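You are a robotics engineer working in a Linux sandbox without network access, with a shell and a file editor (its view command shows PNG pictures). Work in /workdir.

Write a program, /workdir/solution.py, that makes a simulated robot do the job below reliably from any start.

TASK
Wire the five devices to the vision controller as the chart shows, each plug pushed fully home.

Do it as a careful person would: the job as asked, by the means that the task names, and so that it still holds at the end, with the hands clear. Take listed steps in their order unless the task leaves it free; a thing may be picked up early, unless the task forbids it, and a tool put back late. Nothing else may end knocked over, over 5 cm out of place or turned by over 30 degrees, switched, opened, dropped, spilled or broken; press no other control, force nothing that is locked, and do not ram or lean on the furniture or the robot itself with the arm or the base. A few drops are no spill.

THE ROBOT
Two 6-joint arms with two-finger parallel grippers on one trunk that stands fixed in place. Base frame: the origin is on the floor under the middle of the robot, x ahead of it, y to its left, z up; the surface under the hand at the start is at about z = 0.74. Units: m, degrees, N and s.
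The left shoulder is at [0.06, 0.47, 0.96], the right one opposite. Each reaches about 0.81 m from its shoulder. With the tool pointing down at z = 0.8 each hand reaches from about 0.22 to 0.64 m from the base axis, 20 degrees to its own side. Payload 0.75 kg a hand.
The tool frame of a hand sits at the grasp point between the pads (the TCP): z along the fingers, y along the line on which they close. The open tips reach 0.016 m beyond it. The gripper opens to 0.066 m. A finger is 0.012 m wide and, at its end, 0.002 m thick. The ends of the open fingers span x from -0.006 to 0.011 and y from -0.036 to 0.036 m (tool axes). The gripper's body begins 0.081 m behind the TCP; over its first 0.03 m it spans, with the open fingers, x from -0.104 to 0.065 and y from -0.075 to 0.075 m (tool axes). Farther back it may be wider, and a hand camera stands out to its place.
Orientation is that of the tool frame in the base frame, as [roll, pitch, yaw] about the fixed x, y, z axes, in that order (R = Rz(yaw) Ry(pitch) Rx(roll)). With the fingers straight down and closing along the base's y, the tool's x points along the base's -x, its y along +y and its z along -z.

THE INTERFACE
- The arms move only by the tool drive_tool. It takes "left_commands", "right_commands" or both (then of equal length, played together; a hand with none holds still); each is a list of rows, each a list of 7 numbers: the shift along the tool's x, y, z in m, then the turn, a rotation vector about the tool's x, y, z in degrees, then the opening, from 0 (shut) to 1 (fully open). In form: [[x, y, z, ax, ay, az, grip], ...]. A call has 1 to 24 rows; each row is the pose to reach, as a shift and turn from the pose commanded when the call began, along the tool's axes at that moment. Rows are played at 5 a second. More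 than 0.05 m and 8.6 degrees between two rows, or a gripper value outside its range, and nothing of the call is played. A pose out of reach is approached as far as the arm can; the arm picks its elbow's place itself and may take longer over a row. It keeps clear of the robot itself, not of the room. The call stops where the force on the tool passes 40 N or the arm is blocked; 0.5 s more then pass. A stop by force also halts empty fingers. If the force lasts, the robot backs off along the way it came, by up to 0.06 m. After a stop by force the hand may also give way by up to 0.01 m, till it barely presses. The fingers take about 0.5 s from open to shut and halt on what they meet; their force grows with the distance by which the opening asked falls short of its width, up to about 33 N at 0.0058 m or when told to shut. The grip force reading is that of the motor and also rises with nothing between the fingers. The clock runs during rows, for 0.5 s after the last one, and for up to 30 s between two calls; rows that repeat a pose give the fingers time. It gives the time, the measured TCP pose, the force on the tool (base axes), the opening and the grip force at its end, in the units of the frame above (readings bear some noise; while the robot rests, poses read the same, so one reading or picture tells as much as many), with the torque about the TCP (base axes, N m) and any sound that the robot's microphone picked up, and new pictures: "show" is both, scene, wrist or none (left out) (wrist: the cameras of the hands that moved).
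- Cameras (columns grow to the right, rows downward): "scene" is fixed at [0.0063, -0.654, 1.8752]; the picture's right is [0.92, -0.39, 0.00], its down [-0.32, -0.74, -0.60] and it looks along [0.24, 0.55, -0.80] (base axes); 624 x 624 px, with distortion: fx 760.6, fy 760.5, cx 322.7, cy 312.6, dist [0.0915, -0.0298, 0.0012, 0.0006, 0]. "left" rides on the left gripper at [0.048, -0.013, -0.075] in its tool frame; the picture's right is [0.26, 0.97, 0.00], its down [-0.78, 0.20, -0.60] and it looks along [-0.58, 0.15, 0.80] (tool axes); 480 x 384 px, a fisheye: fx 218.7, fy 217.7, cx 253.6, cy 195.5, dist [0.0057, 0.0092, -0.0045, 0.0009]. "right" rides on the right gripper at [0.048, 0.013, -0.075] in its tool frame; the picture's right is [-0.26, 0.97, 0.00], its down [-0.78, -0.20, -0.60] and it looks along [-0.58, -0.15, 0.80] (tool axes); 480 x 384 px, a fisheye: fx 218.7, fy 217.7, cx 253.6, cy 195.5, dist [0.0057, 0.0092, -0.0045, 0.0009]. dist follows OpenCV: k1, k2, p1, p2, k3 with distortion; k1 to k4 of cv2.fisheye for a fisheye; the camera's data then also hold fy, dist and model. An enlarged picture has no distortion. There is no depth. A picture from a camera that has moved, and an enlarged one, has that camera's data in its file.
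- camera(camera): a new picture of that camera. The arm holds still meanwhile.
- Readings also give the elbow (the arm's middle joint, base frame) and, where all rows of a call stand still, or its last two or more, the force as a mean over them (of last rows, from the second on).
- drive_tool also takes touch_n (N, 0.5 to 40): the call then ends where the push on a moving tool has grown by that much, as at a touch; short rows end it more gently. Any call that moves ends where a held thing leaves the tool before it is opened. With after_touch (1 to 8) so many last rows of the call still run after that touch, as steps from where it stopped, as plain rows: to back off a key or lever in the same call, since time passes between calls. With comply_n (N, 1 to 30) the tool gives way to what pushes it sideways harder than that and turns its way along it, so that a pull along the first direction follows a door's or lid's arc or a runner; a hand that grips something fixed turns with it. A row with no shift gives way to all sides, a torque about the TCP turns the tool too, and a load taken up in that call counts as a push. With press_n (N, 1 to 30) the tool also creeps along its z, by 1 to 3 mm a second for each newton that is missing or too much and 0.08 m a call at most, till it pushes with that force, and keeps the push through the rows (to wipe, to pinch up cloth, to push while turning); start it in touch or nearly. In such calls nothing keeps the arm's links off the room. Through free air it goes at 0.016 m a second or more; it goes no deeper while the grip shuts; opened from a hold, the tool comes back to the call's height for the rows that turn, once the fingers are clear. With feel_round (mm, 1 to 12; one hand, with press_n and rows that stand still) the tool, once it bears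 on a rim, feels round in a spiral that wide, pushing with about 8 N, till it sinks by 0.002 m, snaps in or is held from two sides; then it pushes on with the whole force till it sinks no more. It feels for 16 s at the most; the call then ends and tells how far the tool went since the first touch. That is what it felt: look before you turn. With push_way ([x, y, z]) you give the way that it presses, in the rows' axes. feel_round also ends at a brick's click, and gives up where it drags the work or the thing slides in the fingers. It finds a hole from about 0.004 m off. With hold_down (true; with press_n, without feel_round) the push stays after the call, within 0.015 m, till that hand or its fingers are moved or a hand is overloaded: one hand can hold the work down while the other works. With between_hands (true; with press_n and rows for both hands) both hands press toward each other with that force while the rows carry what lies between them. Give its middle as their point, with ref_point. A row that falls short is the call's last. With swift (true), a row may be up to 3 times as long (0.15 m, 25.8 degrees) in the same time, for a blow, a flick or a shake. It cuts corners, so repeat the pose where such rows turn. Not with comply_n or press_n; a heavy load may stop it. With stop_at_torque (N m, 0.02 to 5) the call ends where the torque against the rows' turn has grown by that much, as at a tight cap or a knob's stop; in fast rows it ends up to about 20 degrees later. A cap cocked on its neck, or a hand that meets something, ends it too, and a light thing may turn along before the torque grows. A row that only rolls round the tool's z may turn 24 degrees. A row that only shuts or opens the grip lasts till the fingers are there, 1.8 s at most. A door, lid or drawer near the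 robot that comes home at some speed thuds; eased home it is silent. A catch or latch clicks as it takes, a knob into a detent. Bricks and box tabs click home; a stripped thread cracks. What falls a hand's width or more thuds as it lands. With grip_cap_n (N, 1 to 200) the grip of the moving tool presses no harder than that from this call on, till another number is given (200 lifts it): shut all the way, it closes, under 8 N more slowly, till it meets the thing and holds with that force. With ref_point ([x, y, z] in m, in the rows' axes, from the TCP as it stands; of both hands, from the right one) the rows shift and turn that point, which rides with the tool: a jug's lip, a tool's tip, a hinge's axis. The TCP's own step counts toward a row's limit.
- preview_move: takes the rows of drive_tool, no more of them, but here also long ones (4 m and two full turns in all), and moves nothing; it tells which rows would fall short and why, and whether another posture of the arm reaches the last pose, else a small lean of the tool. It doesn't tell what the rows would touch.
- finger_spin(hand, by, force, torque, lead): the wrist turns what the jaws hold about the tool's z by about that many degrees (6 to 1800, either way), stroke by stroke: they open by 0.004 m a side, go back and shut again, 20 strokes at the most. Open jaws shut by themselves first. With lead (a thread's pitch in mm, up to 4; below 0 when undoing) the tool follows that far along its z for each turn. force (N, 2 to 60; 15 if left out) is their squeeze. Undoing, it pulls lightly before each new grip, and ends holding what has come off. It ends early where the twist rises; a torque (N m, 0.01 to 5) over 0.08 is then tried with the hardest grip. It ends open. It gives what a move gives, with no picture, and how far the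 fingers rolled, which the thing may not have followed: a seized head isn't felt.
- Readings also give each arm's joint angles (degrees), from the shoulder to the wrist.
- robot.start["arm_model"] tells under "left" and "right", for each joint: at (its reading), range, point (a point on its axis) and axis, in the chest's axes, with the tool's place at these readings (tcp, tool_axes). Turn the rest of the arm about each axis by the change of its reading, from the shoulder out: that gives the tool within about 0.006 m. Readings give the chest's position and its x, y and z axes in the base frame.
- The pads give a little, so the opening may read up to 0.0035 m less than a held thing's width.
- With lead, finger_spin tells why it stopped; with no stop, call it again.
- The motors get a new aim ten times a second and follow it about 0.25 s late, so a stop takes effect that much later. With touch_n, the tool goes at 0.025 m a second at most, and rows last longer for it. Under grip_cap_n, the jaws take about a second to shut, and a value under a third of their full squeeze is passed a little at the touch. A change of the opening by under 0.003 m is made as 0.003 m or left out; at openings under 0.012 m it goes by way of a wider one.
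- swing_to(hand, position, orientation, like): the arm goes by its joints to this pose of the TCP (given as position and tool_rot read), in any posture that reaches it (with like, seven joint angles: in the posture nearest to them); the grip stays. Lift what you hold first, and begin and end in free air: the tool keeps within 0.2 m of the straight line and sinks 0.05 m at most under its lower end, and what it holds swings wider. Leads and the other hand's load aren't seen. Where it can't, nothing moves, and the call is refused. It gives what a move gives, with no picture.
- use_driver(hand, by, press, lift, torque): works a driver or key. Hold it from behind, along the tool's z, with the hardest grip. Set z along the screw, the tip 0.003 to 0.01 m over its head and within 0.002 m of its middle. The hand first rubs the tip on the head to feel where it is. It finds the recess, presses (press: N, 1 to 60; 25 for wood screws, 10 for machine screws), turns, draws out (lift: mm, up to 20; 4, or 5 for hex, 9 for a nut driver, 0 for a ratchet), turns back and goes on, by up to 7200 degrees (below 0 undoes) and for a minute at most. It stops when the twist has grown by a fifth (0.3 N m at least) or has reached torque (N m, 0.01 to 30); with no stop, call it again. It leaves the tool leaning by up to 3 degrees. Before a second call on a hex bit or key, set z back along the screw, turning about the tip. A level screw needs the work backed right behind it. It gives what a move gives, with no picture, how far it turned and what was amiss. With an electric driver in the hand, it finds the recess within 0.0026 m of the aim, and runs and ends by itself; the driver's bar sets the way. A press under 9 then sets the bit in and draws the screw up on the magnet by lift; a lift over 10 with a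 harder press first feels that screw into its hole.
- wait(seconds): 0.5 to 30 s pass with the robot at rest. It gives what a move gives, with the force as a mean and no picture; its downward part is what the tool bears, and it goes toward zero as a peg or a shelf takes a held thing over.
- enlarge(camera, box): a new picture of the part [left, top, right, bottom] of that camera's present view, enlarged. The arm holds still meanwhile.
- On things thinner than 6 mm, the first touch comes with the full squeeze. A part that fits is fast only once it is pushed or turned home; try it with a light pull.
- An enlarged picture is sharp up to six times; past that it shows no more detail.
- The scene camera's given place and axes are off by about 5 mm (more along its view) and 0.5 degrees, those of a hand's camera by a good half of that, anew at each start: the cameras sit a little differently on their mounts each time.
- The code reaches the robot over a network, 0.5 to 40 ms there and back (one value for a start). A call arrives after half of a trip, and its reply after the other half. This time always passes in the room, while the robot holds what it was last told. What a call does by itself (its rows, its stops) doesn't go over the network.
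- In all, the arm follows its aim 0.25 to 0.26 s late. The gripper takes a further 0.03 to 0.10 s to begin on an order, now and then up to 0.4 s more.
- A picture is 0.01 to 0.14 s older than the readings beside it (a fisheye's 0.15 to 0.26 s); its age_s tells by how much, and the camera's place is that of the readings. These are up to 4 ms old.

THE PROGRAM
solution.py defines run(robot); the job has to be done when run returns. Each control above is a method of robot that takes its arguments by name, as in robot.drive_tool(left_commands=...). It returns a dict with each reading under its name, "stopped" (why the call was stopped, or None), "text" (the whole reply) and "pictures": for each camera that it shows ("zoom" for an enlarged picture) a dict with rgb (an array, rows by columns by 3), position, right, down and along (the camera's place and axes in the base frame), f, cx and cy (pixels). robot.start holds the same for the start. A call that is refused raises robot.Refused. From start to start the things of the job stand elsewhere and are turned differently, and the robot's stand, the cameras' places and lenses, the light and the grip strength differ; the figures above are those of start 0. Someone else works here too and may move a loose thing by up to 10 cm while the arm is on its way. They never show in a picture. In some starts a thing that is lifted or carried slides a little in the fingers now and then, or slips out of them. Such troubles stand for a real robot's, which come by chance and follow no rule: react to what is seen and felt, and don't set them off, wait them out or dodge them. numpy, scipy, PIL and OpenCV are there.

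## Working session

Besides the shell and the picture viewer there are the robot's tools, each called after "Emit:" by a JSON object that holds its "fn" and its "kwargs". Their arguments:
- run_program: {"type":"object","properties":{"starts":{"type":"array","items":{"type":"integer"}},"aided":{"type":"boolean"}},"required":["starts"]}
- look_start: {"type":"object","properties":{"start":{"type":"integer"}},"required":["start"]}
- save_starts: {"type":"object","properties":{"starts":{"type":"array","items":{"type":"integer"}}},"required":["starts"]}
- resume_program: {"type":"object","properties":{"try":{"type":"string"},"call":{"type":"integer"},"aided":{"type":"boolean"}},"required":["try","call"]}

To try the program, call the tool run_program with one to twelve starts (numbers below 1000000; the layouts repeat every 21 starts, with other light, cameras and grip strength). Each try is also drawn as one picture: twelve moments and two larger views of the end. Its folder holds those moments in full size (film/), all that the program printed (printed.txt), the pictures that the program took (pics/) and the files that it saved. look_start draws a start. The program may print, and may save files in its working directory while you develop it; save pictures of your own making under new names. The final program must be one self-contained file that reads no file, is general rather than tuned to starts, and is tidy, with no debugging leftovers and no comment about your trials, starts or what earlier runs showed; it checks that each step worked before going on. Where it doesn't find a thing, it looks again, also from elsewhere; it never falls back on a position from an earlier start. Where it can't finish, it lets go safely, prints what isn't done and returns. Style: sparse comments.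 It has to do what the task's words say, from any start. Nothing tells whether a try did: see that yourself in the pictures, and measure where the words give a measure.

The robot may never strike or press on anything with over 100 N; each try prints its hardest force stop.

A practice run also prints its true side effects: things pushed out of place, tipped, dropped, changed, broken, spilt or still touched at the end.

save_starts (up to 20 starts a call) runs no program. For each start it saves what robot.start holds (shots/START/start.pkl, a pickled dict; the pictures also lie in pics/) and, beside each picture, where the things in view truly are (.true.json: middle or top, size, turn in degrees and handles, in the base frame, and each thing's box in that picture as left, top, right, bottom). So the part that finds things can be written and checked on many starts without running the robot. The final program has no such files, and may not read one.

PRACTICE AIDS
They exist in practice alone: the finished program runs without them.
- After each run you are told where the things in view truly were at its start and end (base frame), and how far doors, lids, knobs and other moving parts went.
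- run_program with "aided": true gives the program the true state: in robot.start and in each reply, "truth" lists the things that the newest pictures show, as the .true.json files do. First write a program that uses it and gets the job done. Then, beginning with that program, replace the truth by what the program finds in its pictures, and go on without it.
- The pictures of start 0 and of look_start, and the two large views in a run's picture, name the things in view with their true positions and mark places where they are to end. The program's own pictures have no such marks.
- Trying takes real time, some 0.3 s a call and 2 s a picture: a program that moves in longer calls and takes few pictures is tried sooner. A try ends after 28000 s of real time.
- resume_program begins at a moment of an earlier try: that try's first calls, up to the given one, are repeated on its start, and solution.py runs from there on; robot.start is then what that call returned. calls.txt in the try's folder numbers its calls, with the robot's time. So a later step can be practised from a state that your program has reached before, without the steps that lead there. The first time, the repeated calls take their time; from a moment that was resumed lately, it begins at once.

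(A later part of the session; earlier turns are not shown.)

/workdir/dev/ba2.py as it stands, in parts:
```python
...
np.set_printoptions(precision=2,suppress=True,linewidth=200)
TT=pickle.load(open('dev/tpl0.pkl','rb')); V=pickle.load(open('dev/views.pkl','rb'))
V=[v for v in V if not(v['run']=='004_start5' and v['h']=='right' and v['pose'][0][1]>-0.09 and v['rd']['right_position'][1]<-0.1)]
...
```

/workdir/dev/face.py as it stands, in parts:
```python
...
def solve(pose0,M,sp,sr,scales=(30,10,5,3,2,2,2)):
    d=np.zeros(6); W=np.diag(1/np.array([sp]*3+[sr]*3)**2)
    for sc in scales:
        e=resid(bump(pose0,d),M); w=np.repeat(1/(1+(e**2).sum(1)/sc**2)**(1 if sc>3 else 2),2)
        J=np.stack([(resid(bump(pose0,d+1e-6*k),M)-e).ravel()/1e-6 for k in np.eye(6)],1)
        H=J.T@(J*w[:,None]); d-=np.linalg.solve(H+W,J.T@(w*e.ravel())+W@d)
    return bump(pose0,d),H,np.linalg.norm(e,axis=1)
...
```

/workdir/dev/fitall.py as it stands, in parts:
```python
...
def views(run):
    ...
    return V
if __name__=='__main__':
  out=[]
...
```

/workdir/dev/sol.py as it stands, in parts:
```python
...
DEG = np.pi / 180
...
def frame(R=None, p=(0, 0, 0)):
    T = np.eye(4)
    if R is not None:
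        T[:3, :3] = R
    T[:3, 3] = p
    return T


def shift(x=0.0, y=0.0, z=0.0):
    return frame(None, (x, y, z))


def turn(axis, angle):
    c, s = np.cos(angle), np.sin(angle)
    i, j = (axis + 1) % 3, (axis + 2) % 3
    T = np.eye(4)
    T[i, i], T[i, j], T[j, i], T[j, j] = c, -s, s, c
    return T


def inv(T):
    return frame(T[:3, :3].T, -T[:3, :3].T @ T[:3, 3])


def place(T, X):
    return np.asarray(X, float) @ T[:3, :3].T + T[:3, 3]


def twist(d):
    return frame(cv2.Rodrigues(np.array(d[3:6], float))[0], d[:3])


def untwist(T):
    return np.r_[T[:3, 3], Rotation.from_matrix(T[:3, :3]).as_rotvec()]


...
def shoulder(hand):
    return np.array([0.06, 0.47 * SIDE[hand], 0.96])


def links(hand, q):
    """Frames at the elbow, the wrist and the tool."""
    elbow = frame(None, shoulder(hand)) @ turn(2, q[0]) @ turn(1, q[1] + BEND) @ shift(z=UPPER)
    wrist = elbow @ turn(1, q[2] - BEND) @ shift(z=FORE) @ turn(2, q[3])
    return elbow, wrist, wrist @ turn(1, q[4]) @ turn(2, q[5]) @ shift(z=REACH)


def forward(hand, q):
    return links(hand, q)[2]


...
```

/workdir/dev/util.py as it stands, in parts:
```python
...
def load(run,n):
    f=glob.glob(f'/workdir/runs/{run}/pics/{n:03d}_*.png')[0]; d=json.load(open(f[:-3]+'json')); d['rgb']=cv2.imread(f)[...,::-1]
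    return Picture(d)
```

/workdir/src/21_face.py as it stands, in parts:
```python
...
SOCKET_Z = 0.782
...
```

Emit:
{"fn": "run_program", "kwargs": {"starts": [0,1,2,3]}}

```text
start 0: the program ran to its end; ended at 262 s after 113 calls; force stops 0; side effects: none; picture: runs/009_start0/film.png
truly, at the start (base frame, m): green lead middle [0.24, -0.104, 0.743]; green plug middle [0.185, 0.074, 0.747], turned 11.0 degrees; green plug middle [0.229, 0.07, 0.747], turned 11.0 degrees; red lead middle [0.327, -0.289, 0.743]; red plug middle [0.373, -0.124, 0.746], turned -23.0 degrees; red plug middle [0.407, -0.151, 0.746], turned -23.0 degrees; yellow lead middle [0.264, 0.194, 0.743]; yellow plug middle [0.291, 0.037, 0.746], turned -170.0 degrees; yellow plug middle [0.33, 0.057, 0.746], turned -170.0 degrees; white lead middle [0.38, 0.204, 0.743]; white plug middle [0.381, 0.065, 0.746], turned -143.0 degrees; white plug middle [0.407, 0.1, 0.746], turned -143.0 degrees; blue lead middle [0.353, 0.351, 0.743]; blue plug middle [0.305, 0.197, 0.746], turned 170.0 degrees; blue plug middle [0.348, 0.201, 0.746], turned 170.0 degrees
truly, at the end (base frame, m): green lead middle [0.24, -0.104, 0.743]; green plug middle [0.185, 0.074, 0.747], turned 11.0 degrees; green plug middle [0.229, 0.07, 0.747], turned 11.0 degrees; red lead middle [0.327, -0.289, 0.743]; red plug middle [0.373, -0.124, 0.746], turned -23.0 degrees; red plug middle [0.407, -0.151, 0.746], turned -23.0 degrees; yellow lead middle [0.264, 0.194, 0.743]; yellow plug middle [0.291, 0.037, 0.746], turned -170.0 degrees; yellow plug middle [0.33, 0.057, 0.746], turned -170.0 degrees; white lead middle [0.38, 0.204, 0.743]; white plug middle [0.381, 0.065, 0.746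], turned -143.0 degrees; white plug middle [0.407, 0.1, 0.746], turned -143.0 degrees; blue lead middle [0.353, 0.351, 0.743]; blue plug middle [0.305, 0.197, 0.746], turned 170.0 degrees; blue plug middle [0.348, 0.201, 0.746], turned 170.0 degrees
  7.13  1.02  0.72 -0.59] [ 0.67  2.06 -0.49 -0.09  0.06  0.03] [-0.08  0.42 -0.76  1.82 -1.16 -0.25]
10 True -74 [-3.68  1.77 -3.85 -0.3  -0.41  0.23] [ 4.88 -0.16  1.46 -1.37 -0.25  0.53] [-0.07  0.46 -0.83  1.84 -1.19 -0.21]
11 False -107 [ 0.37  0.02 -1.48 -0.16  0.16  0.5 ]  [-0.07  0.46 -0.83  1.84 -1.19 -0.21]
12 True 78 [ 1.08 -0.09  0.32 -0.23 -0.09 -0.11] [-0.22 -2.79  0.46  0.47 -0.7  -0.55] [-0.08  0.47 -0.82  1.97 -1.19 -0.4 ]
13 True -76 [ 2.55 -0.65  1.97 -0.03  0.23 -0.38] [ 3.21  0.38  2.98 -1.08 -0.28  0.29] [-0.08  0.49 -0.84  2.   -1.19 -0.41]
right True [0.53 0.05 0.78] -0.4474788441516008 [-3.39 -0.7   0.3   2.1   1.84 -0.11]
0 True -42 [-1.57 -0.79  1.56  0.12 -0.5  -0.19] [ 7.52 -0.77 -1.53  0.03  0.98 -1.03] [-2.94 -0.6   0.02  3.39  2.26 -0.97]
1 True 38 [ 7.09  2.26 11.63  0.33  1.4  -0.13] [ 0.23 -0.3   0.99 -0.98  0.8  -0.69] [-2.86 -0.77  0.23  3.59  2.5  -1.08]
2 True -6 [ 0.12  1.03 -0.37  0.12  0.13 -0.22] [ 3.87  1.12 -0.65 -0.08  0.08 -0.31] [-2.71 -0.75  0.2   3.71  2.61 -1.11]
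3 True 34 [ 1.74 -1.02  1.95  0.17  0.22  0.22] [ 0.16  0.59  1.83 -0.55  0.48 -0.28] [-2.66 -0.79  0.3   3.8   2.65 -1.12]
4 True 4 [-4.78  2.65 -4.17 -0.33 -0.65  0.34] [ 0.42 -2.39  2.07 -0.39 -0.57 -0.4 ] [-2.66 -0.85  0.44  3.75  2.59 -1.06]
5 True 28 [ 2.74 -0.61 -0.98 -0.    0.56 -0.43] [ 0.06 -1.22  0.28 -0.43  0.18 -0.15] [-2.65 -0.97  0.64  3.79  2.54 -1.04]
6 True 8 [-0.04  0.27 -0.58 -0.01 -0.1   0.19] [ 0.08 -1.35  2.46 -0.25 -0.61 -0.29] [-2.65 -1.03  0.77  3.75  2.47 -0.98]
7 True -41 [ 0.13 -0.62  0.22 -0.21  0.64 -0.31] [ 1.27 -0.82  3.58 -1.08 -1.05  0.52] [-2.6  -1.06  0.88  3.63  2.42 -0.79]
8 True 57 [-0.81 -1.41 -0.97  0.37 -0.47  0.01] [ 2.2  -3.6   2.99 -0.07 -0.6  -0.38] [-2.62 -1.01  0.81  3.64  2.38 -0.87]
9 True 79 [ 1.35  1.36  0.45 -0.03  0.65 -0.51] [ 4.33 -0.02  0.71  0.14 -0.65 -1.19] [-2.64 -1.    0.81  3.62  2.34 -0.93]
10 True 102 [2.05 0.28 3.55 0.02 0.37 0.26] [ 0.85  0.8   1.77 -0.11 -0.43 -1.34] [-2.65 -0.92  0.66  3.64  2.4  -1.02]
11 True 60 [ 3.15 -0.02  3.28 -0.08  0.87  0.57] [-0.38 -0.61 -0.31 -0.93  0.14 -0.27] [-2.63 -0.97  0.71  3.73  2.43 -1.05]
12 False 94 [-1.64 -1.75 -2.53  0.93 -0.23  0.23]  [-2.63 -0.97  0.71  3.73  2.43 -1.05]
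13 False 92 [-0.84 -1.01 -1.28 -0.2  -0.29 -0.66]  [-2.63 -0.97  0.71  3.73  2.43 -1.05]
[ 2.51 10.26  3.42  3.08  4.49  2.09  3.91  6.34  3.33  3.52  1.29  4.63  5.97  3.71  5.4   4.04  3.85  4.33  2.57  2.56  1.83  2.65  5.99  7.17  7.13  4.23  4.55] [0.52 0.04 0.78]

start 1: the program ran to its end; ended at 259 s after 113 calls; force stops 0; side effects: none; picture: runs/009_start1/film.png
truly, at the start (base frame, m): green lead middle [0.245, -0.289, 0.743]; green plug middle [0.208, -0.106, 0.747], turned 5.0 degrees; green plug middle [0.251, -0.114, 0.747], turned 5.0 degrees; red lead middle [0.32, -0.175, 0.743]; red plug middle [0.323, -0.003, 0.746], turned -8.0 degrees; red plug middle [0.363, -0.021, 0.746], turned -8.0 degrees; yellow lead middle [0.268, 0.204, 0.743]; yellow plug middle [0.204, 0.06, 0.746], turned 153.0 degrees; yellow plug middle [0.247, 0.051, 0.746], turned 153.0 degrees; white lead middle [0.489, 0.211, 0.743]; white plug middle [0.458, 0.08, 0.746], turned 164.0 degrees; white plug middle [0.501, 0.08, 0.746], turned 164.0 degrees; blue lead middle [0.342, 0.291, 0.743]; blue plug middle [0.291, 0.137, 0.746], turned 169.0 degrees; blue plug middle [0.334, 0.141, 0.746], turned 169.0 degrees
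truly, at the end (base frame, m): green lead middle [0.245, -0.289, 0.743]; green plug middle [0.208, -0.106, 0.747], turned 5.0 degrees; green plug middle [0.251, -0.114, 0.747], turned 5.0 degrees; red lead middle [0.32, -0.175, 0.743]; red plug middle [0.323, -0.003, 0.746], turned -8.0 degrees; red plug middle [0.363, -0.021, 0.746], turned -8.0 degrees; yellow lead middle [0.268, 0.204, 0.743]; yellow plug middle [0.204, 0.06, 0.746], turned 153.0 degrees; yellow plug middle [0.247, 0.051, 0.746], turned 153.0 degrees; white lead middle [0.489, 0.211, 0.743]; white plug middle [0.458, 0.08, 0.746], turned 164.0 degrees; blue lead middle [0.342, 0.291, 0.743]; blue plug middle [0.291, 0.137, 0.746], turned 169.0 degrees; blue plug middle [0.334, 0.141, 0.746], turned 169.0 degrees
.01 -1.9  -0.85 -0.33  0.35 -0.05]  [-0.01  0.44 -0.73  1.81  0.92 -0.29]
9 False 109 [-0.39  0.31  0.61 -0.   -0.01 -0.02]  [-0.01  0.44 -0.73  1.81  0.92 -0.29]
10 True -97 [ 2.67 -1.32  3.52  0.49  0.38 -0.24] [ 3.07  1.28  0.18 -1.56  0.16  0.53] [ 0.02  0.59 -0.97  1.81  0.83 -0.04]
11 False 56 [ 0.04  1.23 -1.07 -0.09  0.02 -0.24]  [ 0.02  0.59 -0.97  1.81  0.83 -0.04]
12 True -108 [ 1.94  1.36  0.47  0.01  0.24 -0.33] [-1.35  0.58  1.52 -0.5   0.38 -0.03] [ 0.02  0.55 -0.93  1.83  0.83 -0.07]
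13 False 99 [ 2.01  0.21  1.68 -0.14 -0.05  0.43]  [ 0.02  0.55 -0.93  1.83  0.83 -0.07]
right True [ 0.52 -0.    0.78] -0.4331904354698966 [-0.71  0.29  0.27 -1.23  2.08 -1.13]
0 True -21 [ 5.35 -0.06  1.96  0.29 -0.09 -0.34] [-0.04 -1.7   4.04 -0.76 -1.6   0.68] [-0.9   0.41  0.32 -2.01  1.88 -0.36]
1 True 20 [ 4.73 -0.96  1.42  0.13  0.44  0.16] [-1.31  6.47  0.33 -0.77  0.06 -0.58] [-0.72  0.33  0.15 -1.15  1.88 -1.17]
2 True 23 [-0.28  0.16  1.02  0.15 -0.04  0.  ] [-1.37  5.59 -1.82 -0.65 -0.36 -0.68] [-0.65  0.25  0.04 -0.6   1.86 -1.71]
3 True -38 [-1.33  0.68  3.13  0.38 -0.27 -0.83] [-0.81 -1.2   3.38 -0.7  -1.08  1.01] [-0.62  0.22  0.18 -0.85  1.88 -1.29]
4 True -21 [ 3.   -0.14 -2.3  -0.16 -0.19  0.05] [-1.22  1.15 -1.38 -0.59 -0.18 -0.07] [-0.66  0.24  0.03 -0.78  1.75 -1.52]
5 True -19 [-1.04 -3.63  1.44  0.46  0.04  0.11] [-0.73 -0.26  0.39 -0.12 -0.17  0.1 ] [-0.66  0.23  0.06 -0.85  1.73 -1.46]
6 True -11 [-4.01  0.72 -0.91 -0.1  -0.62  0.7 ] [ 1.32 -6.46  2.46 -0.56 -2.31  0.41] [-0.66  0.28 -0.04 -0.8   1.82 -1.45]
7 True -8 [ 4.42  2.13 -3.4  -0.64  0.44 -0.57] [ 2.58  3.53  2.12 -0.06 -0.29 -0.36] [-0.65  0.36 -0.11 -0.81  1.8  -1.48]
8 True 50 [ 3.3  -0.74  2.63  0.08  0.47 -0.32] [-1.45 -2.96 -1.37 -0.02 -0.57  0.04] [-0.75  0.48 -0.37 -0.74  1.72 -1.76]
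9 True 92 [ 3.98  0.48  1.72 -0.47  0.4   0.23] [ 2.06 -2.19 -1.59  0.15 -0.6  -0.75] [-0.81  0.53 -0.47 -0.72  1.66 -1.88]
10 True 68 [-4.71 -2.79 -1.62  0.42 -0.7  -0.65] [-2.51 -1.36 -1.58 -0.25 -0.35 -0.08] [-0.84  0.54 -0.55 -0.63  1.68 -2.  ]
11 False 107 [-2.37 -1.03 -1.97  0.45 -0.17 -0.38]  [-0.84  0.54 -0.55 -0.63  1.68 -2.  ]
12 True 90 [ 0.31  0.59 -0.24 -0.06  0.37  0.09] [ 0.16  0.22  1.1   1.01 -0.26 -0.33] [-0.85  0.55 -0.58 -0.63  1.67 -2.04]
13 False -83 [-0.14 -0.39  2.1   0.38 -0.05  0.09]  [-0.85  0.55 -0.58 -0.63  1.67 -2.04]
[1.82 8.26 4.03 4.36 1.77 3.68 4.19 2.   6.73 5.61 3.96 2.74 7.11 4.08 6.15 5.99 2.24 1.26 7.17 6.86 2.37 3.53 3.09 2.56] [ 0.52 -0.    0.78]

start 2: the program ran to its end; ended at 322 s after 123 calls; force stops 0; side effects: none; picture: runs/009_start2/film.png
truly, at the start (base frame, m): green lead middle [0.367, -0.121, 0.743]; green plug middle [0.294, 0.05, 0.747], turned 13.0 degrees; green plug middle [0.338, 0.052, 0.747], turned 16.0 degrees; red lead middle [0.465, -0.219, 0.745]; red plug middle [0.372, -0.12, 0.747], turned -100.0 degrees; red plug middle [0.449, -0.061, 0.747], turned 173.0 degrees; yellow lead middle [0.306, 0.252, 0.744]; yellow plug middle [0.195, 0.131, 0.746], turned 145.0 degrees; yellow plug middle [0.236, 0.12, 0.746], turned 148.0 degrees; white lead middle [0.415, 0.232, 0.744]; white plug middle [0.392, 0.097, 0.746], turned 176.0 degrees; white plug middle [0.433, 0.103, 0.746], turned 178.0 degrees; blue lead middle [0.366, 0.321, 0.745]; blue plug middle [0.325, 0.158, 0.746], turned 166.0 degrees; blue plug middle [0.363, 0.179, 0.746], turned 168.0 degrees
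truly, at the end (base frame, m): green lead middle [0.367, -0.121, 0.743]; green plug middle [0.294, 0.05, 0.747], turned 13.0 degrees; green plug middle [0.338, 0.052, 0.747], turned 16.0 degrees; red lead middle [0.465, -0.219, 0.745]; red plug middle [0.372, -0.12, 0.747], turned -100.0 degrees; red plug middle [0.449, -0.061, 0.747], turned 173.0 degrees; yellow lead middle [0.306, 0.252, 0.744]; yellow plug middle [0.195, 0.131, 0.746], turned 145.0 degrees; yellow plug middle [0.236, 0.12, 0.746], turned 148.0 degrees; white lead middle [0.415, 0.232, 0.744]; white plug middle [0.392, 0.097, 0.746], turned 176.0 degrees; white plug middle [0.433, 0.103, 0.746], turned 178.0 degrees; blue lead middle [0.366, 0.321, 0.745]; blue plug middle [0.325, 0.158, 0.746], turned 166.0 degrees; blue plug middle [0.363, 0.179, 0.746], turned 168.0 degrees
3 -1.    0.01] [ 4.85  2.07  2.69 -0.27 -0.57  0.04] [-0.02  0.63 -1.34  0.05  2.42 -1.19]
8 False 76 [-0.51  0.84 -0.88  0.2   0.11  0.42]  [-0.02  0.63 -1.34  0.05  2.42 -1.19]
9 False 109 [ 0.69 -0.56  0.03  0.32 -0.09  0.13]  [-0.02  0.63 -1.34  0.05  2.42 -1.19]
10 True -97 [ 2.4  -1.82  3.61  0.46  0.45 -0.63] [ 3.   -0.15  0.7  -0.84  0.03  0.35] [-0.01  0.72 -1.47  0.09  2.37 -1.12]
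11 True 56 [-1.46  1.39 -1.56  0.06  0.16 -0.15] [-0.8   1.63  3.31  0.53 -0.24 -0.35] [-0.01  0.74 -1.48  0.14  2.36 -1.21]
12 True -108 [ 0.15  0.72  1.32 -0.1  -0.07  0.2 ] [-1.03  0.26 -0.18 -0.07  0.24 -0.08] [-0.01  0.7  -1.44  0.15  2.35 -1.21]
13 False 99 [-0.31  0.48  3.7  -0.32 -0.27 -0.07]  [-0.01  0.7  -1.44  0.15  2.35 -1.21]
right False [0.52 0.09 0.78] -0.5267093614323209 [0. 0. 0. 0. 0. 0.]
0 False -21 [-1.71  1.39 -0.41 -0.06 -0.17 -0.27]  [0. 0. 0. 0. 0. 0.]
1 True -38 [-2.35 -1.1   4.1   0.46 -0.22  0.27] [  9.83 -15.57   4.3   -0.61   2.11   2.55] [-1.04  0.1   0.45  1.1  -3.45  0.38]
2 True -21 [ 2.    0.27 -1.09  0.34 -0.11 -0.05] [ 3.79  0.27 -4.66 -0.4   0.91 -1.29] [-0.85 -0.35  0.53  2.1  -3.06 -0.76]
3 True -19 [11.18 -3.9   9.9   1.38  0.75 -0.97] [ 0.69 -0.77  0.75 -0.24 -0.25 -0.03] [-0.8  -0.33  0.62  1.97 -3.24 -0.67]
4 False -11 [-3.92  0.46 -2.63 -0.69 -0.51  0.51]  [-0.8  -0.33  0.62  1.97 -3.24 -0.67]
5 True 29 [ 0.75 -0.59  1.18  0.01 -0.06  0.13] [-0.83 -0.62 -0.36 -0.27  0.17 -0.39] [-0.89 -0.18  0.27  2.1  -3.13 -1.03]
6 True -20 [ 1.23  0.82  5.44  0.5   0.37 -0.48] [-0.13 -0.78 -0.73  0.06 -0.04 -0.04] [-0.88 -0.19  0.3   2.08 -3.1  -1.  ]
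7 True -39 [-1.51 -2.69 -1.89  0.02  0.07  0.27] [-1.64  0.33  2.66 -0.62 -0.94  0.75] [-0.87 -0.18  0.27  2.06 -3.07 -0.87]
8 False 68 [-2.22  0.36 -1.94  0.1  -0.26 -0.43]  [-0.87 -0.18  0.27  2.06 -3.07 -0.87]
9 False 70 [-0.35 -0.6  -1.24  0.34 -0.32 -0.03]  [-0.87 -0.18  0.27  2.06 -3.07 -0.87]
10 False -90 [ 0.98 -0.23  0.36  0.05  0.27 -0.16]  [-0.87 -0.18  0.27  2.06 -3.07 -0.87]
11 True 64 [0.46 0.03 1.42 0.01 0.56 0.07] [ 1.03 -5.59 -1.29  0.34 -0.55 -0.32] [-1.01  0.2  -0.45  2.12 -2.98 -1.32]
12 True 61 [-1.36  3.5   0.75 -0.28 -0.13  0.54] [ 2.69 -2.66 -0.41 -0.16  0.03 -0.19] [-1.01  0.04 -0.11  2.06 -3.18 -1.18]
13 True -55 [-3.66  0.62  1.02 -0.05 -0.12 -0.33] [ 1.83  0.35 -1.81  0.34 -0.38  0.19] [-0.99 -0.01 -0.04  2.1  -3.2  -1.2 ]
[ 1.11 29.71  2.5   4.27  1.74  6.01  2.98  2.53  5.6   3.59  4.71  2.18  3.76  3.42  2.4   2.27  1.98  3.3   5.88  3.61  2.07] [0.53 0.11 0.78]

start 3: the program ran to its end; ended at 257 s after 114 calls; force stops 0; side effects: none; picture: runs/009_start3/film.png
truly, at the start (base frame, m): green lead middle [0.32, -0.22, 0.743]; green plug middle [0.194, -0.082, 0.747], turned 36.0 degrees; green plug middle [0.236, -0.067, 0.747], turned 36.0 degrees; red lead middle [0.482, -0.369, 0.743]; red plug middle [0.462, -0.198, 0.746], turned 0.0 degrees; red plug middle [0.505, -0.21, 0.746], turned 0.0 degrees; yellow lead middle [0.276, 0.147, 0.743]; yellow plug middle [0.303, -0.013, 0.746], turned -163.0 degrees; yellow plug middle [0.34, 0.01, 0.746], turned -163.0 degrees; white lead middle [0.487, 0.078, 0.745]; white plug middle [0.451, -0.04, 0.746], turned 146.0 degrees; white plug middle [0.493, -0.053, 0.746], turned 146.0 degrees; blue lead middle [0.441, 0.184, 0.743]; blue plug middle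 [0.41, 0.025, 0.746], turned 176.0 degrees; blue plug middle [0.453, 0.034, 0.746], turned 176.0 degrees
truly, at the end (base frame, m): green lead middle [0.32, -0.22, 0.743]; green plug middle [0.194, -0.082, 0.747], turned 36.0 degrees; green plug middle [0.236, -0.067, 0.747], turned 36.0 degrees; red lead middle [0.482, -0.369, 0.743]; red plug middle [0.462, -0.198, 0.746], turned 0.0 degrees; red plug middle [0.505, -0.21, 0.746], turned 0.0 degrees; yellow lead middle [0.276, 0.147, 0.743]; yellow plug middle [0.303, -0.013, 0.746], turned -163.0 degrees; yellow plug middle [0.34, 0.01, 0.746], turned -163.0 degrees; white lead middle [0.487, 0.078, 0.745]; white plug middle [0.451, -0.04, 0.746], turned 146.0 degrees; white plug middle [0.493, -0.053, 0.746], turned 146.0 degrees; blue lead middle [0.441, 0.184, 0.743]; blue plug middle [0.41, 0.025, 0.746], turned 176.0 degrees; blue plug middle [0.453, 0.034, 0.746], turned 176.0 degrees
 0.38 -0.7   5.74 -2.64  1.19]
8 False 76 [-4.26 -3.01 -0.19  0.52 -0.49  0.23]  [-0.34  0.38 -0.7   5.74 -2.64  1.19]
9 False 109 [ 0.42  0.39  1.62 -0.48  0.34 -0.45]  [-0.34  0.38 -0.7   5.74 -2.64  1.19]
10 True -97 [ 2.79 -0.14  3.31  0.36  0.14  0.3 ] [ 2.94  1.29 -0.18 -1.31  0.15  0.6 ] [-0.31  0.56 -1.01  5.68 -2.72  1.5 ]
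11 False 56 [-1.24  0.32 -1.93 -0.    0.05  0.02]  [-0.31  0.56 -1.01  5.68 -2.72  1.5 ]
12 True -108 [ 1.3   0.77  1.12 -0.25  0.12 -0.  ] [-1.28  1.27  0.79 -0.02  0.29  0.04] [-0.31  0.47 -0.88  5.67 -2.72  1.49]
13 False 99 [ 1.55  0.52  1.63 -0.24 -0.04  0.08]  [-0.31  0.47 -0.88  5.67 -2.72  1.49]
right True [ 0.53 -0.    0.78] -0.5111637436870127 [-1.94  0.11  0.13  1.03 -0.09  0.05]
0 True -21 [ 4.64 -3.09  1.27  0.17  0.31 -0.44] [-0.65 -1.18  4.89 -0.81 -1.76  0.27] [-1.9   0.14  0.4   0.34  0.    1.  ]
1 True 20 [ 2.55 -0.57  1.64  0.11  0.48  0.08] [-0.59  5.73 -0.77 -0.71  0.25 -0.44] [-1.63 -0.04  0.42  1.2   0.16  0.42]
2 True -38 [ 1.36 -0.37  1.05  0.21 -0.18 -0.77] [-0.42 -0.12  2.73 -0.97 -0.55  0.52] [-1.63  0.    0.55  0.76 -0.    0.96]
3 True -21 [-1.19 -1.27 -1.65  0.01 -0.31  0.18] [-0.93  1.83 -2.5  -0.78  0.46 -0.45] [-1.72 -0.    0.24  1.3  -0.06  0.22]
4 True -19 [ 0.74 -0.12  1.91 -0.03  0.2  -0.37] [-0.93  0.05 -0.48 -0.27  0.01 -0.14] [-1.73 -0.01  0.22  1.32 -0.11  0.16]
5 True -11 [-3.45  2.52 -2.05 -0.4  -0.47  1.04] [ 0.76 -5.65  2.27 -0.63 -1.9   0.25] [-1.73  0.05  0.11  1.37 -0.02  0.15]
6 True -8 [ 3.97 -0.86 -0.52  0.11  0.28 -0.4 ] [ 2.67  3.31  0.48 -0.04 -0.2  -0.27] [-1.68  0.09  0.1   1.37  0.    0.2 ]
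7 True 29 [ 5.27 -4.2   5.2   0.69  0.73  0.25] [-2.31 -1.47 -1.55 -0.33 -0.27 -0.24] [-1.78  0.19 -0.16  1.48 -0.05 -0.13]
8 False 92 [-3.96 -5.73 -2.64  0.82 -0.46 -0.89]  [-1.78  0.19 -0.16  1.48 -0.05 -0.13]
9 False -66 [-1.08  2.17 -0.84 -0.33  0.   -0.44]  [-1.78  0.19 -0.16  1.48 -0.05 -0.13]
10 False -107 [ 1.32 -1.05 -0.69  0.21 -0.    0.01]  [-1.78  0.19 -0.16  1.48 -0.05 -0.13]
11 True 58 [ 2.76  0.95  2.61 -0.02  0.69  0.13] [-0.47 -0.04 -2.16 -0.02  0.01 -0.21] [-1.79  0.15 -0.14  1.51 -0.03 -0.19]
12 True 83 [ 3.31  0.69  1.11  0.01  0.32 -0.26] [ 2.03 -2.16 -0.64  0.43 -0.24 -0.49] [-1.85  0.21 -0.27  1.5  -0.08 -0.32]
13 True 55 [-2.15 -2.43 -2.01  0.47 -0.35 -0.07] [ 2.76 -0.59 -1.83  0.26  0.04  0.16] [-1.86  0.16 -0.2   1.45 -0.11 -0.29]
[2.12 7.77 3.62 1.75 4.14 3.91 2.16 6.17 4.96 3.02 2.34 6.54 4.13 5.09 2.18 0.97 6.69 7.02 2.21 2.17 4.88 4.53] [ 0.53 -0.    0.78]
```

```bash
cd /workdir; cat > dev/armfit2.py <<'E'
from util import *
import sys
def torques(h,q):
    e,w,t=links(h,q); s=shoulder(h)
    ms=[(0.8,s+0.75*(e[:3,3]-s)),(1.1,0.5*(e[:3,3]+w[:3,3])),(1.1,place(t,[-0.01,0,-0.12]))]
    ay=turn(2,q[0])[:3,1]
    ax=[(np.array([0,0,1.]),s,0),(ay,s,0),(ay,e[:3,3],1),(w[:3,2],w[:3,3],2),(w[:3,1],w[:3,3],2),(t[:3,2],w[:3,3],2)]
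    return np.array([sum(a@np.cross(r-p,[0,0,-9.81*m]) for m,r in ms[k:]) for a,p,k in ax])
V=[]
for run in sorted(glob.glob('runs/009*'))+sorted(glob.glob('runs/010*')):
    for h,q,tool,back,L in pickle.load(open(run+'/views.pkl','rb')):
        V.append(dict(run=run,h=h,q=q,tool=tool,back=back,L=L,tau=torques(h,q)))
V=[v for i,v in enumerate(V)]
runs=sorted({v['run'] for v in V}); arms=sorted({(v['run'],v['h']) for v in V}); NR,NA=len(runs),len(arms)
def jac(h,q):
    T=forward(h,q); return np.array([untwist(inv(T)@forward(h,q+1e-6*k))/1e-6 for k in np.eye(6)]).T
def fit(feat,sig_a,sig_g,label,show=False):
    # feat(v) -> (6 x na per-arm, 6 x ng global) joint-space features ; plus per-arm tool twist and base twist
    for v in V: v['A'],v['G']=feat(v)
    na=len(sig_a); ng=len(sig_g); PA=na+12
    sig=np.r_[np.tile([0.05,0.1,0.05],NR),np.tile(np.r_[sig_a,TOOLS,BASES],NA),sig_g,0.003]; x0=np.r_[np.tile([0.52,0,0],NR),np.zeros(PA*NA+ng+1)]; x=x0.copy()
    def model(p,v):
        r,a,g=p[:3],p[3:3+PA],p[3+PA:]
        S=frame(None,shoulder(v['h'])); T=S@twist(a[na+6:])@inv(S)@forward(v['h'],v['q']+v['A']@a[:na]+v['G']@g[:-1])@twist(a[na:na+6])
        return untwist(v['back']@inv(shift(r[0],r[1],SOCKET_Z+g[-1])@turn(2,r[2])@v['tool'])@T@inv(v['back']))
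    for v in V: v['idx']=[3*runs.index(v['run'])+k for k in range(3)]+[3*NR+PA*arms.index((v['run'],v['h']))+k for k in range(PA)]+list(range(len(x)-ng-1,len(x)))
    for it in range(5):
        H=np.diag(1/sig**2); gr=(x-x0)/sig**2; cost=0
        for v in V:
            idx=v['idx']; p=x[idx]; e=v['L']@model(p,v)
            if it in(0,2): v['J']=np.array([(v['L']@model(p+1e-6*k,v)-e)/1e-6 for k in np.eye(len(p))]).T
            J=v['J']; w=1/(1+e@e/30) if it>1 else 1; H[np.ix_(idx,idx)]+=w*J.T@J; gr[idx]+=w*J.T@e; cost+=30*np.log(1+e@e/30)
        x-=np.linalg.solve(H,gr)
    E=np.array([model(x[v['idx']],v) for v in V])*U
    print(label,'cost %.0f prior %.0f'%(cost,(((x-x0)/sig)**2).sum()),'mad',np.median(abs(E),0)*1.48,'g',np.degrees(x[len(x)-ng-1:-1]),'dz %.1f'%(x[-1]*1000))
    if show:
        for i,a in enumerate(arms): print(a[0][-6:],a[1][0],np.degrees(x[3*NR+PA*i:][:na]),x[3*NR+PA*i+na:][:12]*np.r_[U,U])
    return x,E
I=np.eye(6); so=np.array([1.2,.8,.8,3,3,3])*DEG
TOOLS=BASES=np.full(6,1e-7)
if __name__=='__main__':
    fit(lambda v:(I,np.zeros((6,0))),so,[],'offs')
    fit(lambda v:(I,np.diag(v['tau'])),so,np.full(6,0.1),'sag')
    sg=lambda v:np.diag(np.tanh(v['tau']/[1,.3,.3,.05,.05,.02]))
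    fit(lambda v:(I,np.c_[np.diag(v['tau']),sg(v)]),so,np.r_[np.full(6,0.1),np.full(6,0.01)],'sag+play')
    fit(lambda v:(np.c_[I,np.diag(np.sin(v['q'])),np.diag(np.cos(v['q']))],np.c_[np.diag(v['tau']),sg(v)]),np.r_[so,np.full(12,0.5*DEG)],np.r_[np.full(6,0.1),np.full(6,0.01)],'ecc',True)
    TOOLS=np.repeat([0.003,1*DEG],3); fit(lambda v:(I,np.c_[np.diag(v['tau']),sg(v)]),so,np.r_[np.full(6,0.1),np.full(6,0.01)],'tool',True)
    BASES=np.repeat([0.003,0.5*DEG],3); fit(lambda v:(I,np.c_[np.diag(v['tau']),sg(v)]),so,np.r_[np.full(6,0.1),np.full(6,0.01)],'base',True)
E
time python3 dev/armfit2.py; head -3 runs/009_start0/printed.txt
```

```text
offs cost 1288 prior 35 mad [2.18 2.15 1.46 0.43 0.24 0.27] g [] dz 3.3
sag cost 1249 prior 43 mad [2.13 2.03 1.55 0.44 0.22 0.3 ] g [ 0.    0.04 -0.17  0.32  0.13  3.78] dz 3.7
sag+play cost 1236 prior 39 mad [1.98 2.   1.63 0.44 0.25 0.29] g [ 0.    0.06 -0.24 -0.07  0.03  0.58  0.   -0.83  0.63  0.14  0.06  0.25] dz 4.4
ecc cost 765 prior 109 mad [1.11 1.39 0.74 0.3  0.27 0.18] g [ 0.    0.09 -0.13 -0.24 -0.02  0.13  0.   -1.29  0.46  0.25  0.06  0.03] dz 7.1
start0 l [-0.39 -0.47  0.07  1.97 -0.69 -0.26  1.27  0.16  0.35  0.22  0.12  0.1   0.57 -0.26 -0.41  0.08 -0.25 -0.09] [-0. -0.  0. -0. -0. -0. -0.  0. -0.  0. -0. -0.]
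start0 r [-2.05 -1.04  0.56  3.78  2.87 -1.08  0.49 -0.04  0.4   0.45  0.1   0.26 -1.04 -0.44 -0.31  0.25  0.26 -0.37] [ 0.  0.  0. -0. -0. -0.  0. -0. -0.  0.  0. -0.]
start1 l [-0.29 -0.13 -0.05  1.63  1.39 -0.12  0.69  0.27 -0.26 -0.15  0.01 -0.25  0.71 -0.22 -0.5   0.43  0.01 -0.28] [-0. -0.  0. -0.  0. -0. -0. -0. -0.  0. -0. -0.]
start1 r [-0.59  0.21 -0.1  -0.45  2.23 -1.84  0.65  0.66  0.04  0.23  0.09 -0.29 -0.78 -0.8  -0.81 -0.15  0.01 -0.15] [ 0.  0. -0.  0. -0. -0.  0.  0. -0. -0. -0. -0.]
start2 l [ 1.88 -0.27 -0.41  0.29  2.92 -1.13  0.96  0.01 -0.07 -0.24 -0.   -0.13  0.49 -0.06 -0.41 -0.2  -0.04  0.05] [-0.  0. -0. -0.  0. -0.  0.  0.  0.  0.  0.  0.]
start2 r [-0.65 -0.49  0.38  1.77 -2.47 -0.83  0.91  0.05  0.12 -0.04  0.17 -0.06 -0.97 -0.27 -0.13  0.3  -0.21 -0.28] [ 0. -0. -0.  0. -0. -0. -0. -0.  0. -0. -0. -0.]
start3 l [-1.99 -0.24 -0.02  5.44 -2.07  1.44  0.96  0.44 -0.2  -0.01 -0.09 -0.13  0.52 -0.31 -0.63  0.44 -0.03 -0.18] [-0.  0.  0. -0.  0.  0. -0.  0. -0.  0. -0. -0.]
start3 r [-1.45 -0.07  0.48  1.39  0.51 -0.27  0.57  0.4  -0.09 -0.15  0.05 -0.11 -0.94 -0.81 -0.6  -0.01 -0.08  0.  ] [ 0.  0. -0.  0. -0. -0.  0. -0. -0. -0. -0. -0.]
tool cost 974 prior 65 mad [1.74 1.7  1.49 0.36 0.2  0.26] g [ 0.    0.12 -0.36 -0.59 -0.42  0.39  0.   -1.68  1.31  0.09  0.05  0.18] dz 5.8
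start0 l [-1.01 -0.19  0.18  1.96 -0.93 -0.54] [ 1.85  0.06 -0.18 -0.36  0.16 -0.06 -0.    0.   -0.    0.    0.   -0.  ]
start0 r [-2.44 -1.27  0.67  3.68  3.45 -1.22] [ 3.91 -0.01  1.56 -0.52  0.3  -0.14  0.   -0.   -0.    0.    0.   -0.  ]
start1 l [-0.8  -0.51  0.39  1.91  0.87 -0.41] [ 1.66  0.66  2.6  -0.69  0.45 -0.05 -0.    0.   -0.    0.   -0.   -0.  ]
start1 r [-0.51 -0.27  0.73 -0.46  2.05 -1.65] [ 2.26  0.12 -0.85  0.07 -0.13 -0.18  0.   -0.    0.   -0.   -0.   -0.  ]
start2 l [ 1.3   0.44 -1.04  0.18  2.74 -1.02] [ 1.58  0.56 -0.11 -0.05  0.54 -0.11  0.    0.    0.   -0.    0.    0.  ]
start2 r [-0.9  -0.72  0.75  2.06 -2.55 -0.71] [ 4.45 -1.82  0.34  0.13  0.17 -0.08 -0.   -0.    0.   -0.   -0.   -0.  ]
start3 l [-2.61 -0.45  0.37  5.79 -2.54  0.99] [ 2.24  1.43  1.2  -0.43  0.3   0.11 -0.    0.   -0.    0.   -0.   -0.  ]
start3 r [-1.52 -0.31  0.5   1.55  0.33 -0.16] [ 3.1   0.21 -0.88  0.08  0.19 -0.02  0.   -0.   -0.   -0.   -0.   -0.  ]
base cost 758 prior 84 mad [1.59 1.43 0.76 0.37 0.16 0.29] g [ 0.    0.1  -0.53 -0.89 -0.19  0.21  0.   -1.37  1.42  0.08  0.04  0.1 ] dz 5.2
start0 l [-1.07 -0.9   0.54  1.65 -0.83 -0.75] [ 1.24 -0.63 -0.48 -0.33  0.09 -0.08 -1.01  5.13 -0.56  0.77  0.32 -0.19]
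start0 r [-1.53 -0.48  0.36  3.63  3.57 -0.88] [ 2.92  0.71 -0.37 -0.06  0.34 -0.1   1.01 -5.18 -1.49  0.37  0.1  -0.27]
start1 l [-0.83 -0.62  0.44  1.5   0.93 -0.48] [ 1.33 -0.48  2.54 -0.54  0.57 -0.05 -0.42  3.68 -0.3   0.6  -0.14 -0.14]
start1 r [-0.21 -0.11  0.81  0.27  2.1  -1.65] [ 1.77  1.22 -1.5  -0.08  0.11 -0.18  0.43 -3.68 -1.74 -0.52 -0.65 -0.04]
start2 l [ 0.7   0.63 -0.95  0.09  2.85 -1.13] [ 1.79  0.35  0.61 -0.18  0.56 -0.12  0.21  5.27  0.76 -0.    0.03  0.12]
start2 r [-0.36 -0.35  0.67  2.51 -2.36 -0.27] [ 3.75 -0.3  -0.77  0.32  0.25 -0.03 -0.22 -5.37 -0.37 -0.29 -0.23 -0.06]
start3 l [-2.22 -0.56  0.42  5.41 -2.43  0.92] [ 1.93  0.42  1.14 -0.28  0.39  0.1  -1.27  3.49 -0.32  0.57 -0.12 -0.39]
start3 r [-1.   -0.29  0.48  2.08  0.42 -0.23] [ 2.92  1.16 -1.37 -0.    0.4  -0.03  1.25 -3.49 -1.23 -0.51 -0.28 -0.17]
left 0.8383838383838383 0.9130434782608695 [-0.85 -4.63  2.11 -0.    0.02  0.02] [-0.22 -0.2  -0.1  -0.01  0.02  0.04] [171. 145. 118.]
right 0.8426966292134831 1.0 [-0.63 -1.08 -3.42  0.01 -0.03  0.16] [-0.14  0.18 -0.76  0.02 -0.04  0.09] [192. 170. 145.]
left True [0.53 0.06 0.78] 0.8882869523649448 [-0.24 -0.02 -0.11  1.4  -0.52 -0.68]
real	0m26.955s
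user	0m26.552s
sys	0m0.268s
```

```bash
cd /workdir; python3 - <<'E'
s=open('dev/armfit2.py').read()
s=s.replace("sig_g,0.003]","sig_g,GX]").replace("np.zeros(PA*NA+ng+1)","np.zeros(PA*NA+ng+NX)").replace("v['G']@g[:-1])@twist(a[na:na+6])","v['G']@g[:ng])@twist(a[na:na+6]+g[ng+2:ng+8])")
s=s.replace("return untwist(v['back']@inv(shift(r[0],r[1],SOCKET_Z+g[-1])@turn(2,r[2])@v['tool'])@T@inv(v['back']))","C=v['tool']@inv(v['back']); C[:3,3]*=1+g[ng+1]\n        return untwist(inv(shift(r[0],r[1],SOCKET_Z+g[ng])@turn(2,r[2])@turn(1,g[ng+8])@C)@T@inv(v['back']))")
s=s.replace("range(len(x)-ng-1,len(x))","range(len(x)-ng-NX,len(x))").replace("np.degrees(x[len(x)-ng-1:-1]),'dz %.1f'%(x[-1]*1000))","np.degrees(x[len(x)-ng-NX:-NX]),'dz,scale,tool,tilt',x[-NX:]*np.r_[1000,100,U,1/DEG])")
s=s[:s.index("if __name__")]+'''NX=9; GX=np.r_[0.01,0.05,np.full(7,1e-7)]
sg=lambda v:np.diag(np.tanh(v['tau']/[1,.3,.3,.05,.05,.02]))
if __name__=='__main__':
    fit(lambda v:(I,np.zeros((6,0))),so,[],'offs')
    fit(lambda v:(I,np.diag(v['tau'])),so,np.full(6,0.1),'sag')
    GX=np.r_[0.01,0.05,np.full(3,0.005),np.full(3,0.02),0.02]
    fit(lambda v:(I,np.diag(v['tau'])),so,np.full(6,0.1),'sag+tool',True)
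    GX=np.r_[0.01,0.05,np.full(7,1e-7)]
    x,E=fit(lambda v:(np.c_[I,np.diag(v['tau'])],np.diag(v['tau'])),np.r_[so,np.array([1,.05,.1,1,1,1])*DEG],np.full(6,0.1),'persag',True)
    x,E=fit(lambda v:(np.c_[I,np.diag(v['q']-[0,.5,1.7,0,.8,0])],np.diag(v['tau'])),np.r_[so,np.full(6,0.01)],np.full(6,0.1),'gain',True)
'''
open('dev/armfit2.py','w').write(s)
E
time python3 dev/armfit2.py
```

```text
offs cost 691 prior 31 mad [0.97 1.3  0.66 0.3  0.25 0.26] g [] dz,scale,tool,tilt [ 5.95 -2.28 -0.    0.    0.   -0.   -0.   -0.    0.  ]
sag cost 681 prior 33 mad [0.9  1.41 0.69 0.31 0.28 0.26] g [ 0.    0.02  0.01 -0.05 -0.11  3.15] dz,scale,tool,tilt [ 6.09 -2.31 -0.    0.    0.   -0.    0.   -0.    0.  ]
sag+tool cost 576 prior 30 mad [0.82 1.39 0.66 0.28 0.2  0.26] g [ 0.    0.01 -0.01 -0.3  -0.1   2.43] dz,scale,tool,tilt [ 3.14 -2.39  0.39  0.11  0.33 -0.17  0.24 -0.39  0.59]
start0 l [-1.23 -0.56  0.26  1.63 -0.98 -0.17] [-0. -0.  0.  0. -0. -0. -0.  0. -0.  0.  0. -0.]
start0 r [-1.97 -1.05  0.2   4.21  3.14 -0.61] [ 0.  0.  0. -0. -0. -0.  0. -0. -0.  0.  0. -0.]
start1 l [-0.51 -0.17 -0.31  1.5   1.   -0.06] [-0. -0.  0. -0.  0. -0. -0. -0.  0.  0. -0. -0.]
start1 r [-0.33  0.24 -0.62 -0.21  2.09 -1.74] [ 0.  0. -0.  0. -0. -0.  0.  0.  0. -0. -0. -0.]
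start2 l [ 1.27 -0.72  0.2  -0.26  2.41 -1.21] [ 0. -0.  0.  0.  0. -0.  0. -0. -0. -0.  0.  0.]
start2 r [ 0.01  0.01 -0.66  2.51 -2.19 -0.45] [ 0. -0. -0.  0. -0. -0. -0.  0.  0. -0. -0.  0.]
start3 l [-2.49 -0.24 -0.29  5.33 -2.51  1.55] [-0. -0.  0. -0.  0.  0. -0. -0. -0.  0. -0. -0.]
start3 r [-1.3  -0.17 -0.2   1.9   0.31  0.03] [ 0.  0. -0.  0.  0.  0.  0.  0.  0. -0. -0. -0.]
persag cost 650 prior 36 mad [0.96 1.42 0.7  0.24 0.28 0.25] g [ 0.    0.02  0.01 -0.04 -0.11  3.14] dz,scale,tool,tilt [ 6.1  -2.31  0.    0.    0.   -0.    0.   -0.    0.  ]
start0 l [-1.   -0.52 -0.49  1.93 -1.   -0.37  0.   -0.01  0.11 -0.15 -0.1  -0.03] [-0.  0.  0. -0. -0. -0. -0.  0. -0.  0. -0. -0.]
start0 r [-2.09 -0.75 -0.19  3.92  3.14 -0.94  0.   -0.03  0.   -0.22  0.38  0.06] [ 0.  0.  0. -0. -0. -0.  0. -0. -0.  0.  0. -0.]
start1 l [-0.43  0.03 -0.6   1.86  1.2  -0.27  0.   -0.01 -0.05  0.16 -0.04  0.01] [-0. -0.  0. -0.  0. -0. -0. -0.  0.  0. -0. -0.]
start1 r [-0.45 -0.42 -0.37 -0.53  2.03 -1.93  0.    0.04 -0.06 -0.38 -0.2  -0.02] [ 0.  0. -0.  0. -0. -0.  0.  0.  0. -0. -0. -0.]
start2 l [ 1.33 -0.52 -0.43  0.08  2.48 -1.42  0.   -0.02  0.07  0.24  0.07 -0.01] [-0.  0.  0. -0.  0. -0.  0. -0. -0.  0. -0.  0.]
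start2 r [ 0.   -0.53 -0.62  2.12 -2.4  -0.44  0.    0.02  0.04  0.11 -0.34  0.06] [ 0. -0. -0.  0. -0. -0. -0.  0.  0. -0. -0.  0.]
start3 l [-2.36 -0.12 -0.55  5.68 -2.34  1.34  0.   -0.   -0.06  0.1  -0.04  0.04] [-0.  0.  0. -0.  0.  0. -0. -0.  0.  0. -0. -0.]
start3 r [-1.47 -0.53 -0.18  1.51  0.3  -0.23  0.    0.02 -0.04  0.14  0.27 -0.02] [ 0.  0. -0.  0.  0. -0.  0.  0.  0. -0. -0. -0.]
gain cost 614 prior 39 mad [0.88 1.25 0.69 0.28 0.24 0.21] g [ 0.   -0.01 -0.   -0.13  0.02  0.31] dz,scale,tool,tilt [ 6.81 -2.37  0.    0.   -0.   -0.    0.   -0.    0.  ]
start0 l [-0.98 -0.5   0.16  1.92 -0.98 -0.38  0.09 -0.03 -0.32  0.07  0.03  0.04] [-0. -0.  0. -0. -0. -0. -0.  0. -0.  0. -0. -0.]
start0 r [-1.92 -0.89  0.03  3.99  3.12 -1.02 -0.1  -0.08 -0.15  0.25 -0.2   0.2 ] [ 0.  0. -0. -0.  0. -0.  0. -0.  0.  0.  0. -0.]
start1 l [-0.63  0.17 -0.92  1.94  1.3  -0.4  -0.21  0.14 -0.01 -0.47 -0.04 -0.3 ] [-0. -0.  0. -0.  0. -0. -0. -0. -0.  0. -0. -0.]
start1 r [-0.38  0.18 -0.65 -0.61  2.13 -1.86 -0.1   0.85  0.25 -0.07  0.07 -0.11] [ 0.  0. -0.  0. -0. -0.  0.  0. -0. -0. -0. -0.]
start2 l [ 1.18 -0.51 -0.18  0.06  2.51 -1.39 -0.1  -0.13 -0.23 -0.1  -0.09 -0.05] [-0.  0.  0. -0.  0. -0.  0. -0.  0.  0. -0.  0.]
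start2 r [-0.16 -0.29 -0.2   2.14 -2.55 -0.39  0.17  0.28 -0.08 -0.06  0.43  0.05] [ 0. -0. -0.  0. -0. -0. -0.  0.  0. -0. -0. -0.]
start3 l [-2.54  0.09 -0.86  5.71 -2.25  1.28 -0.14  0.3   0.08 -0.32 -0.04 -0.19] [-0.  0.  0. -0.  0.  0. -0. -0. -0.  0. -0. -0.]
start3 r [-1.32 -0.2  -0.25  1.38  0.38  0.01 -0.11  0.63  0.12 -0.34  0.05 -0.17] [ 0.  0. -0.  0.  0.  0.  0.  0.  0. -0. -0. -0.]
real	0m26.052s
user	0m25.940s
sys	0m0.095s
```

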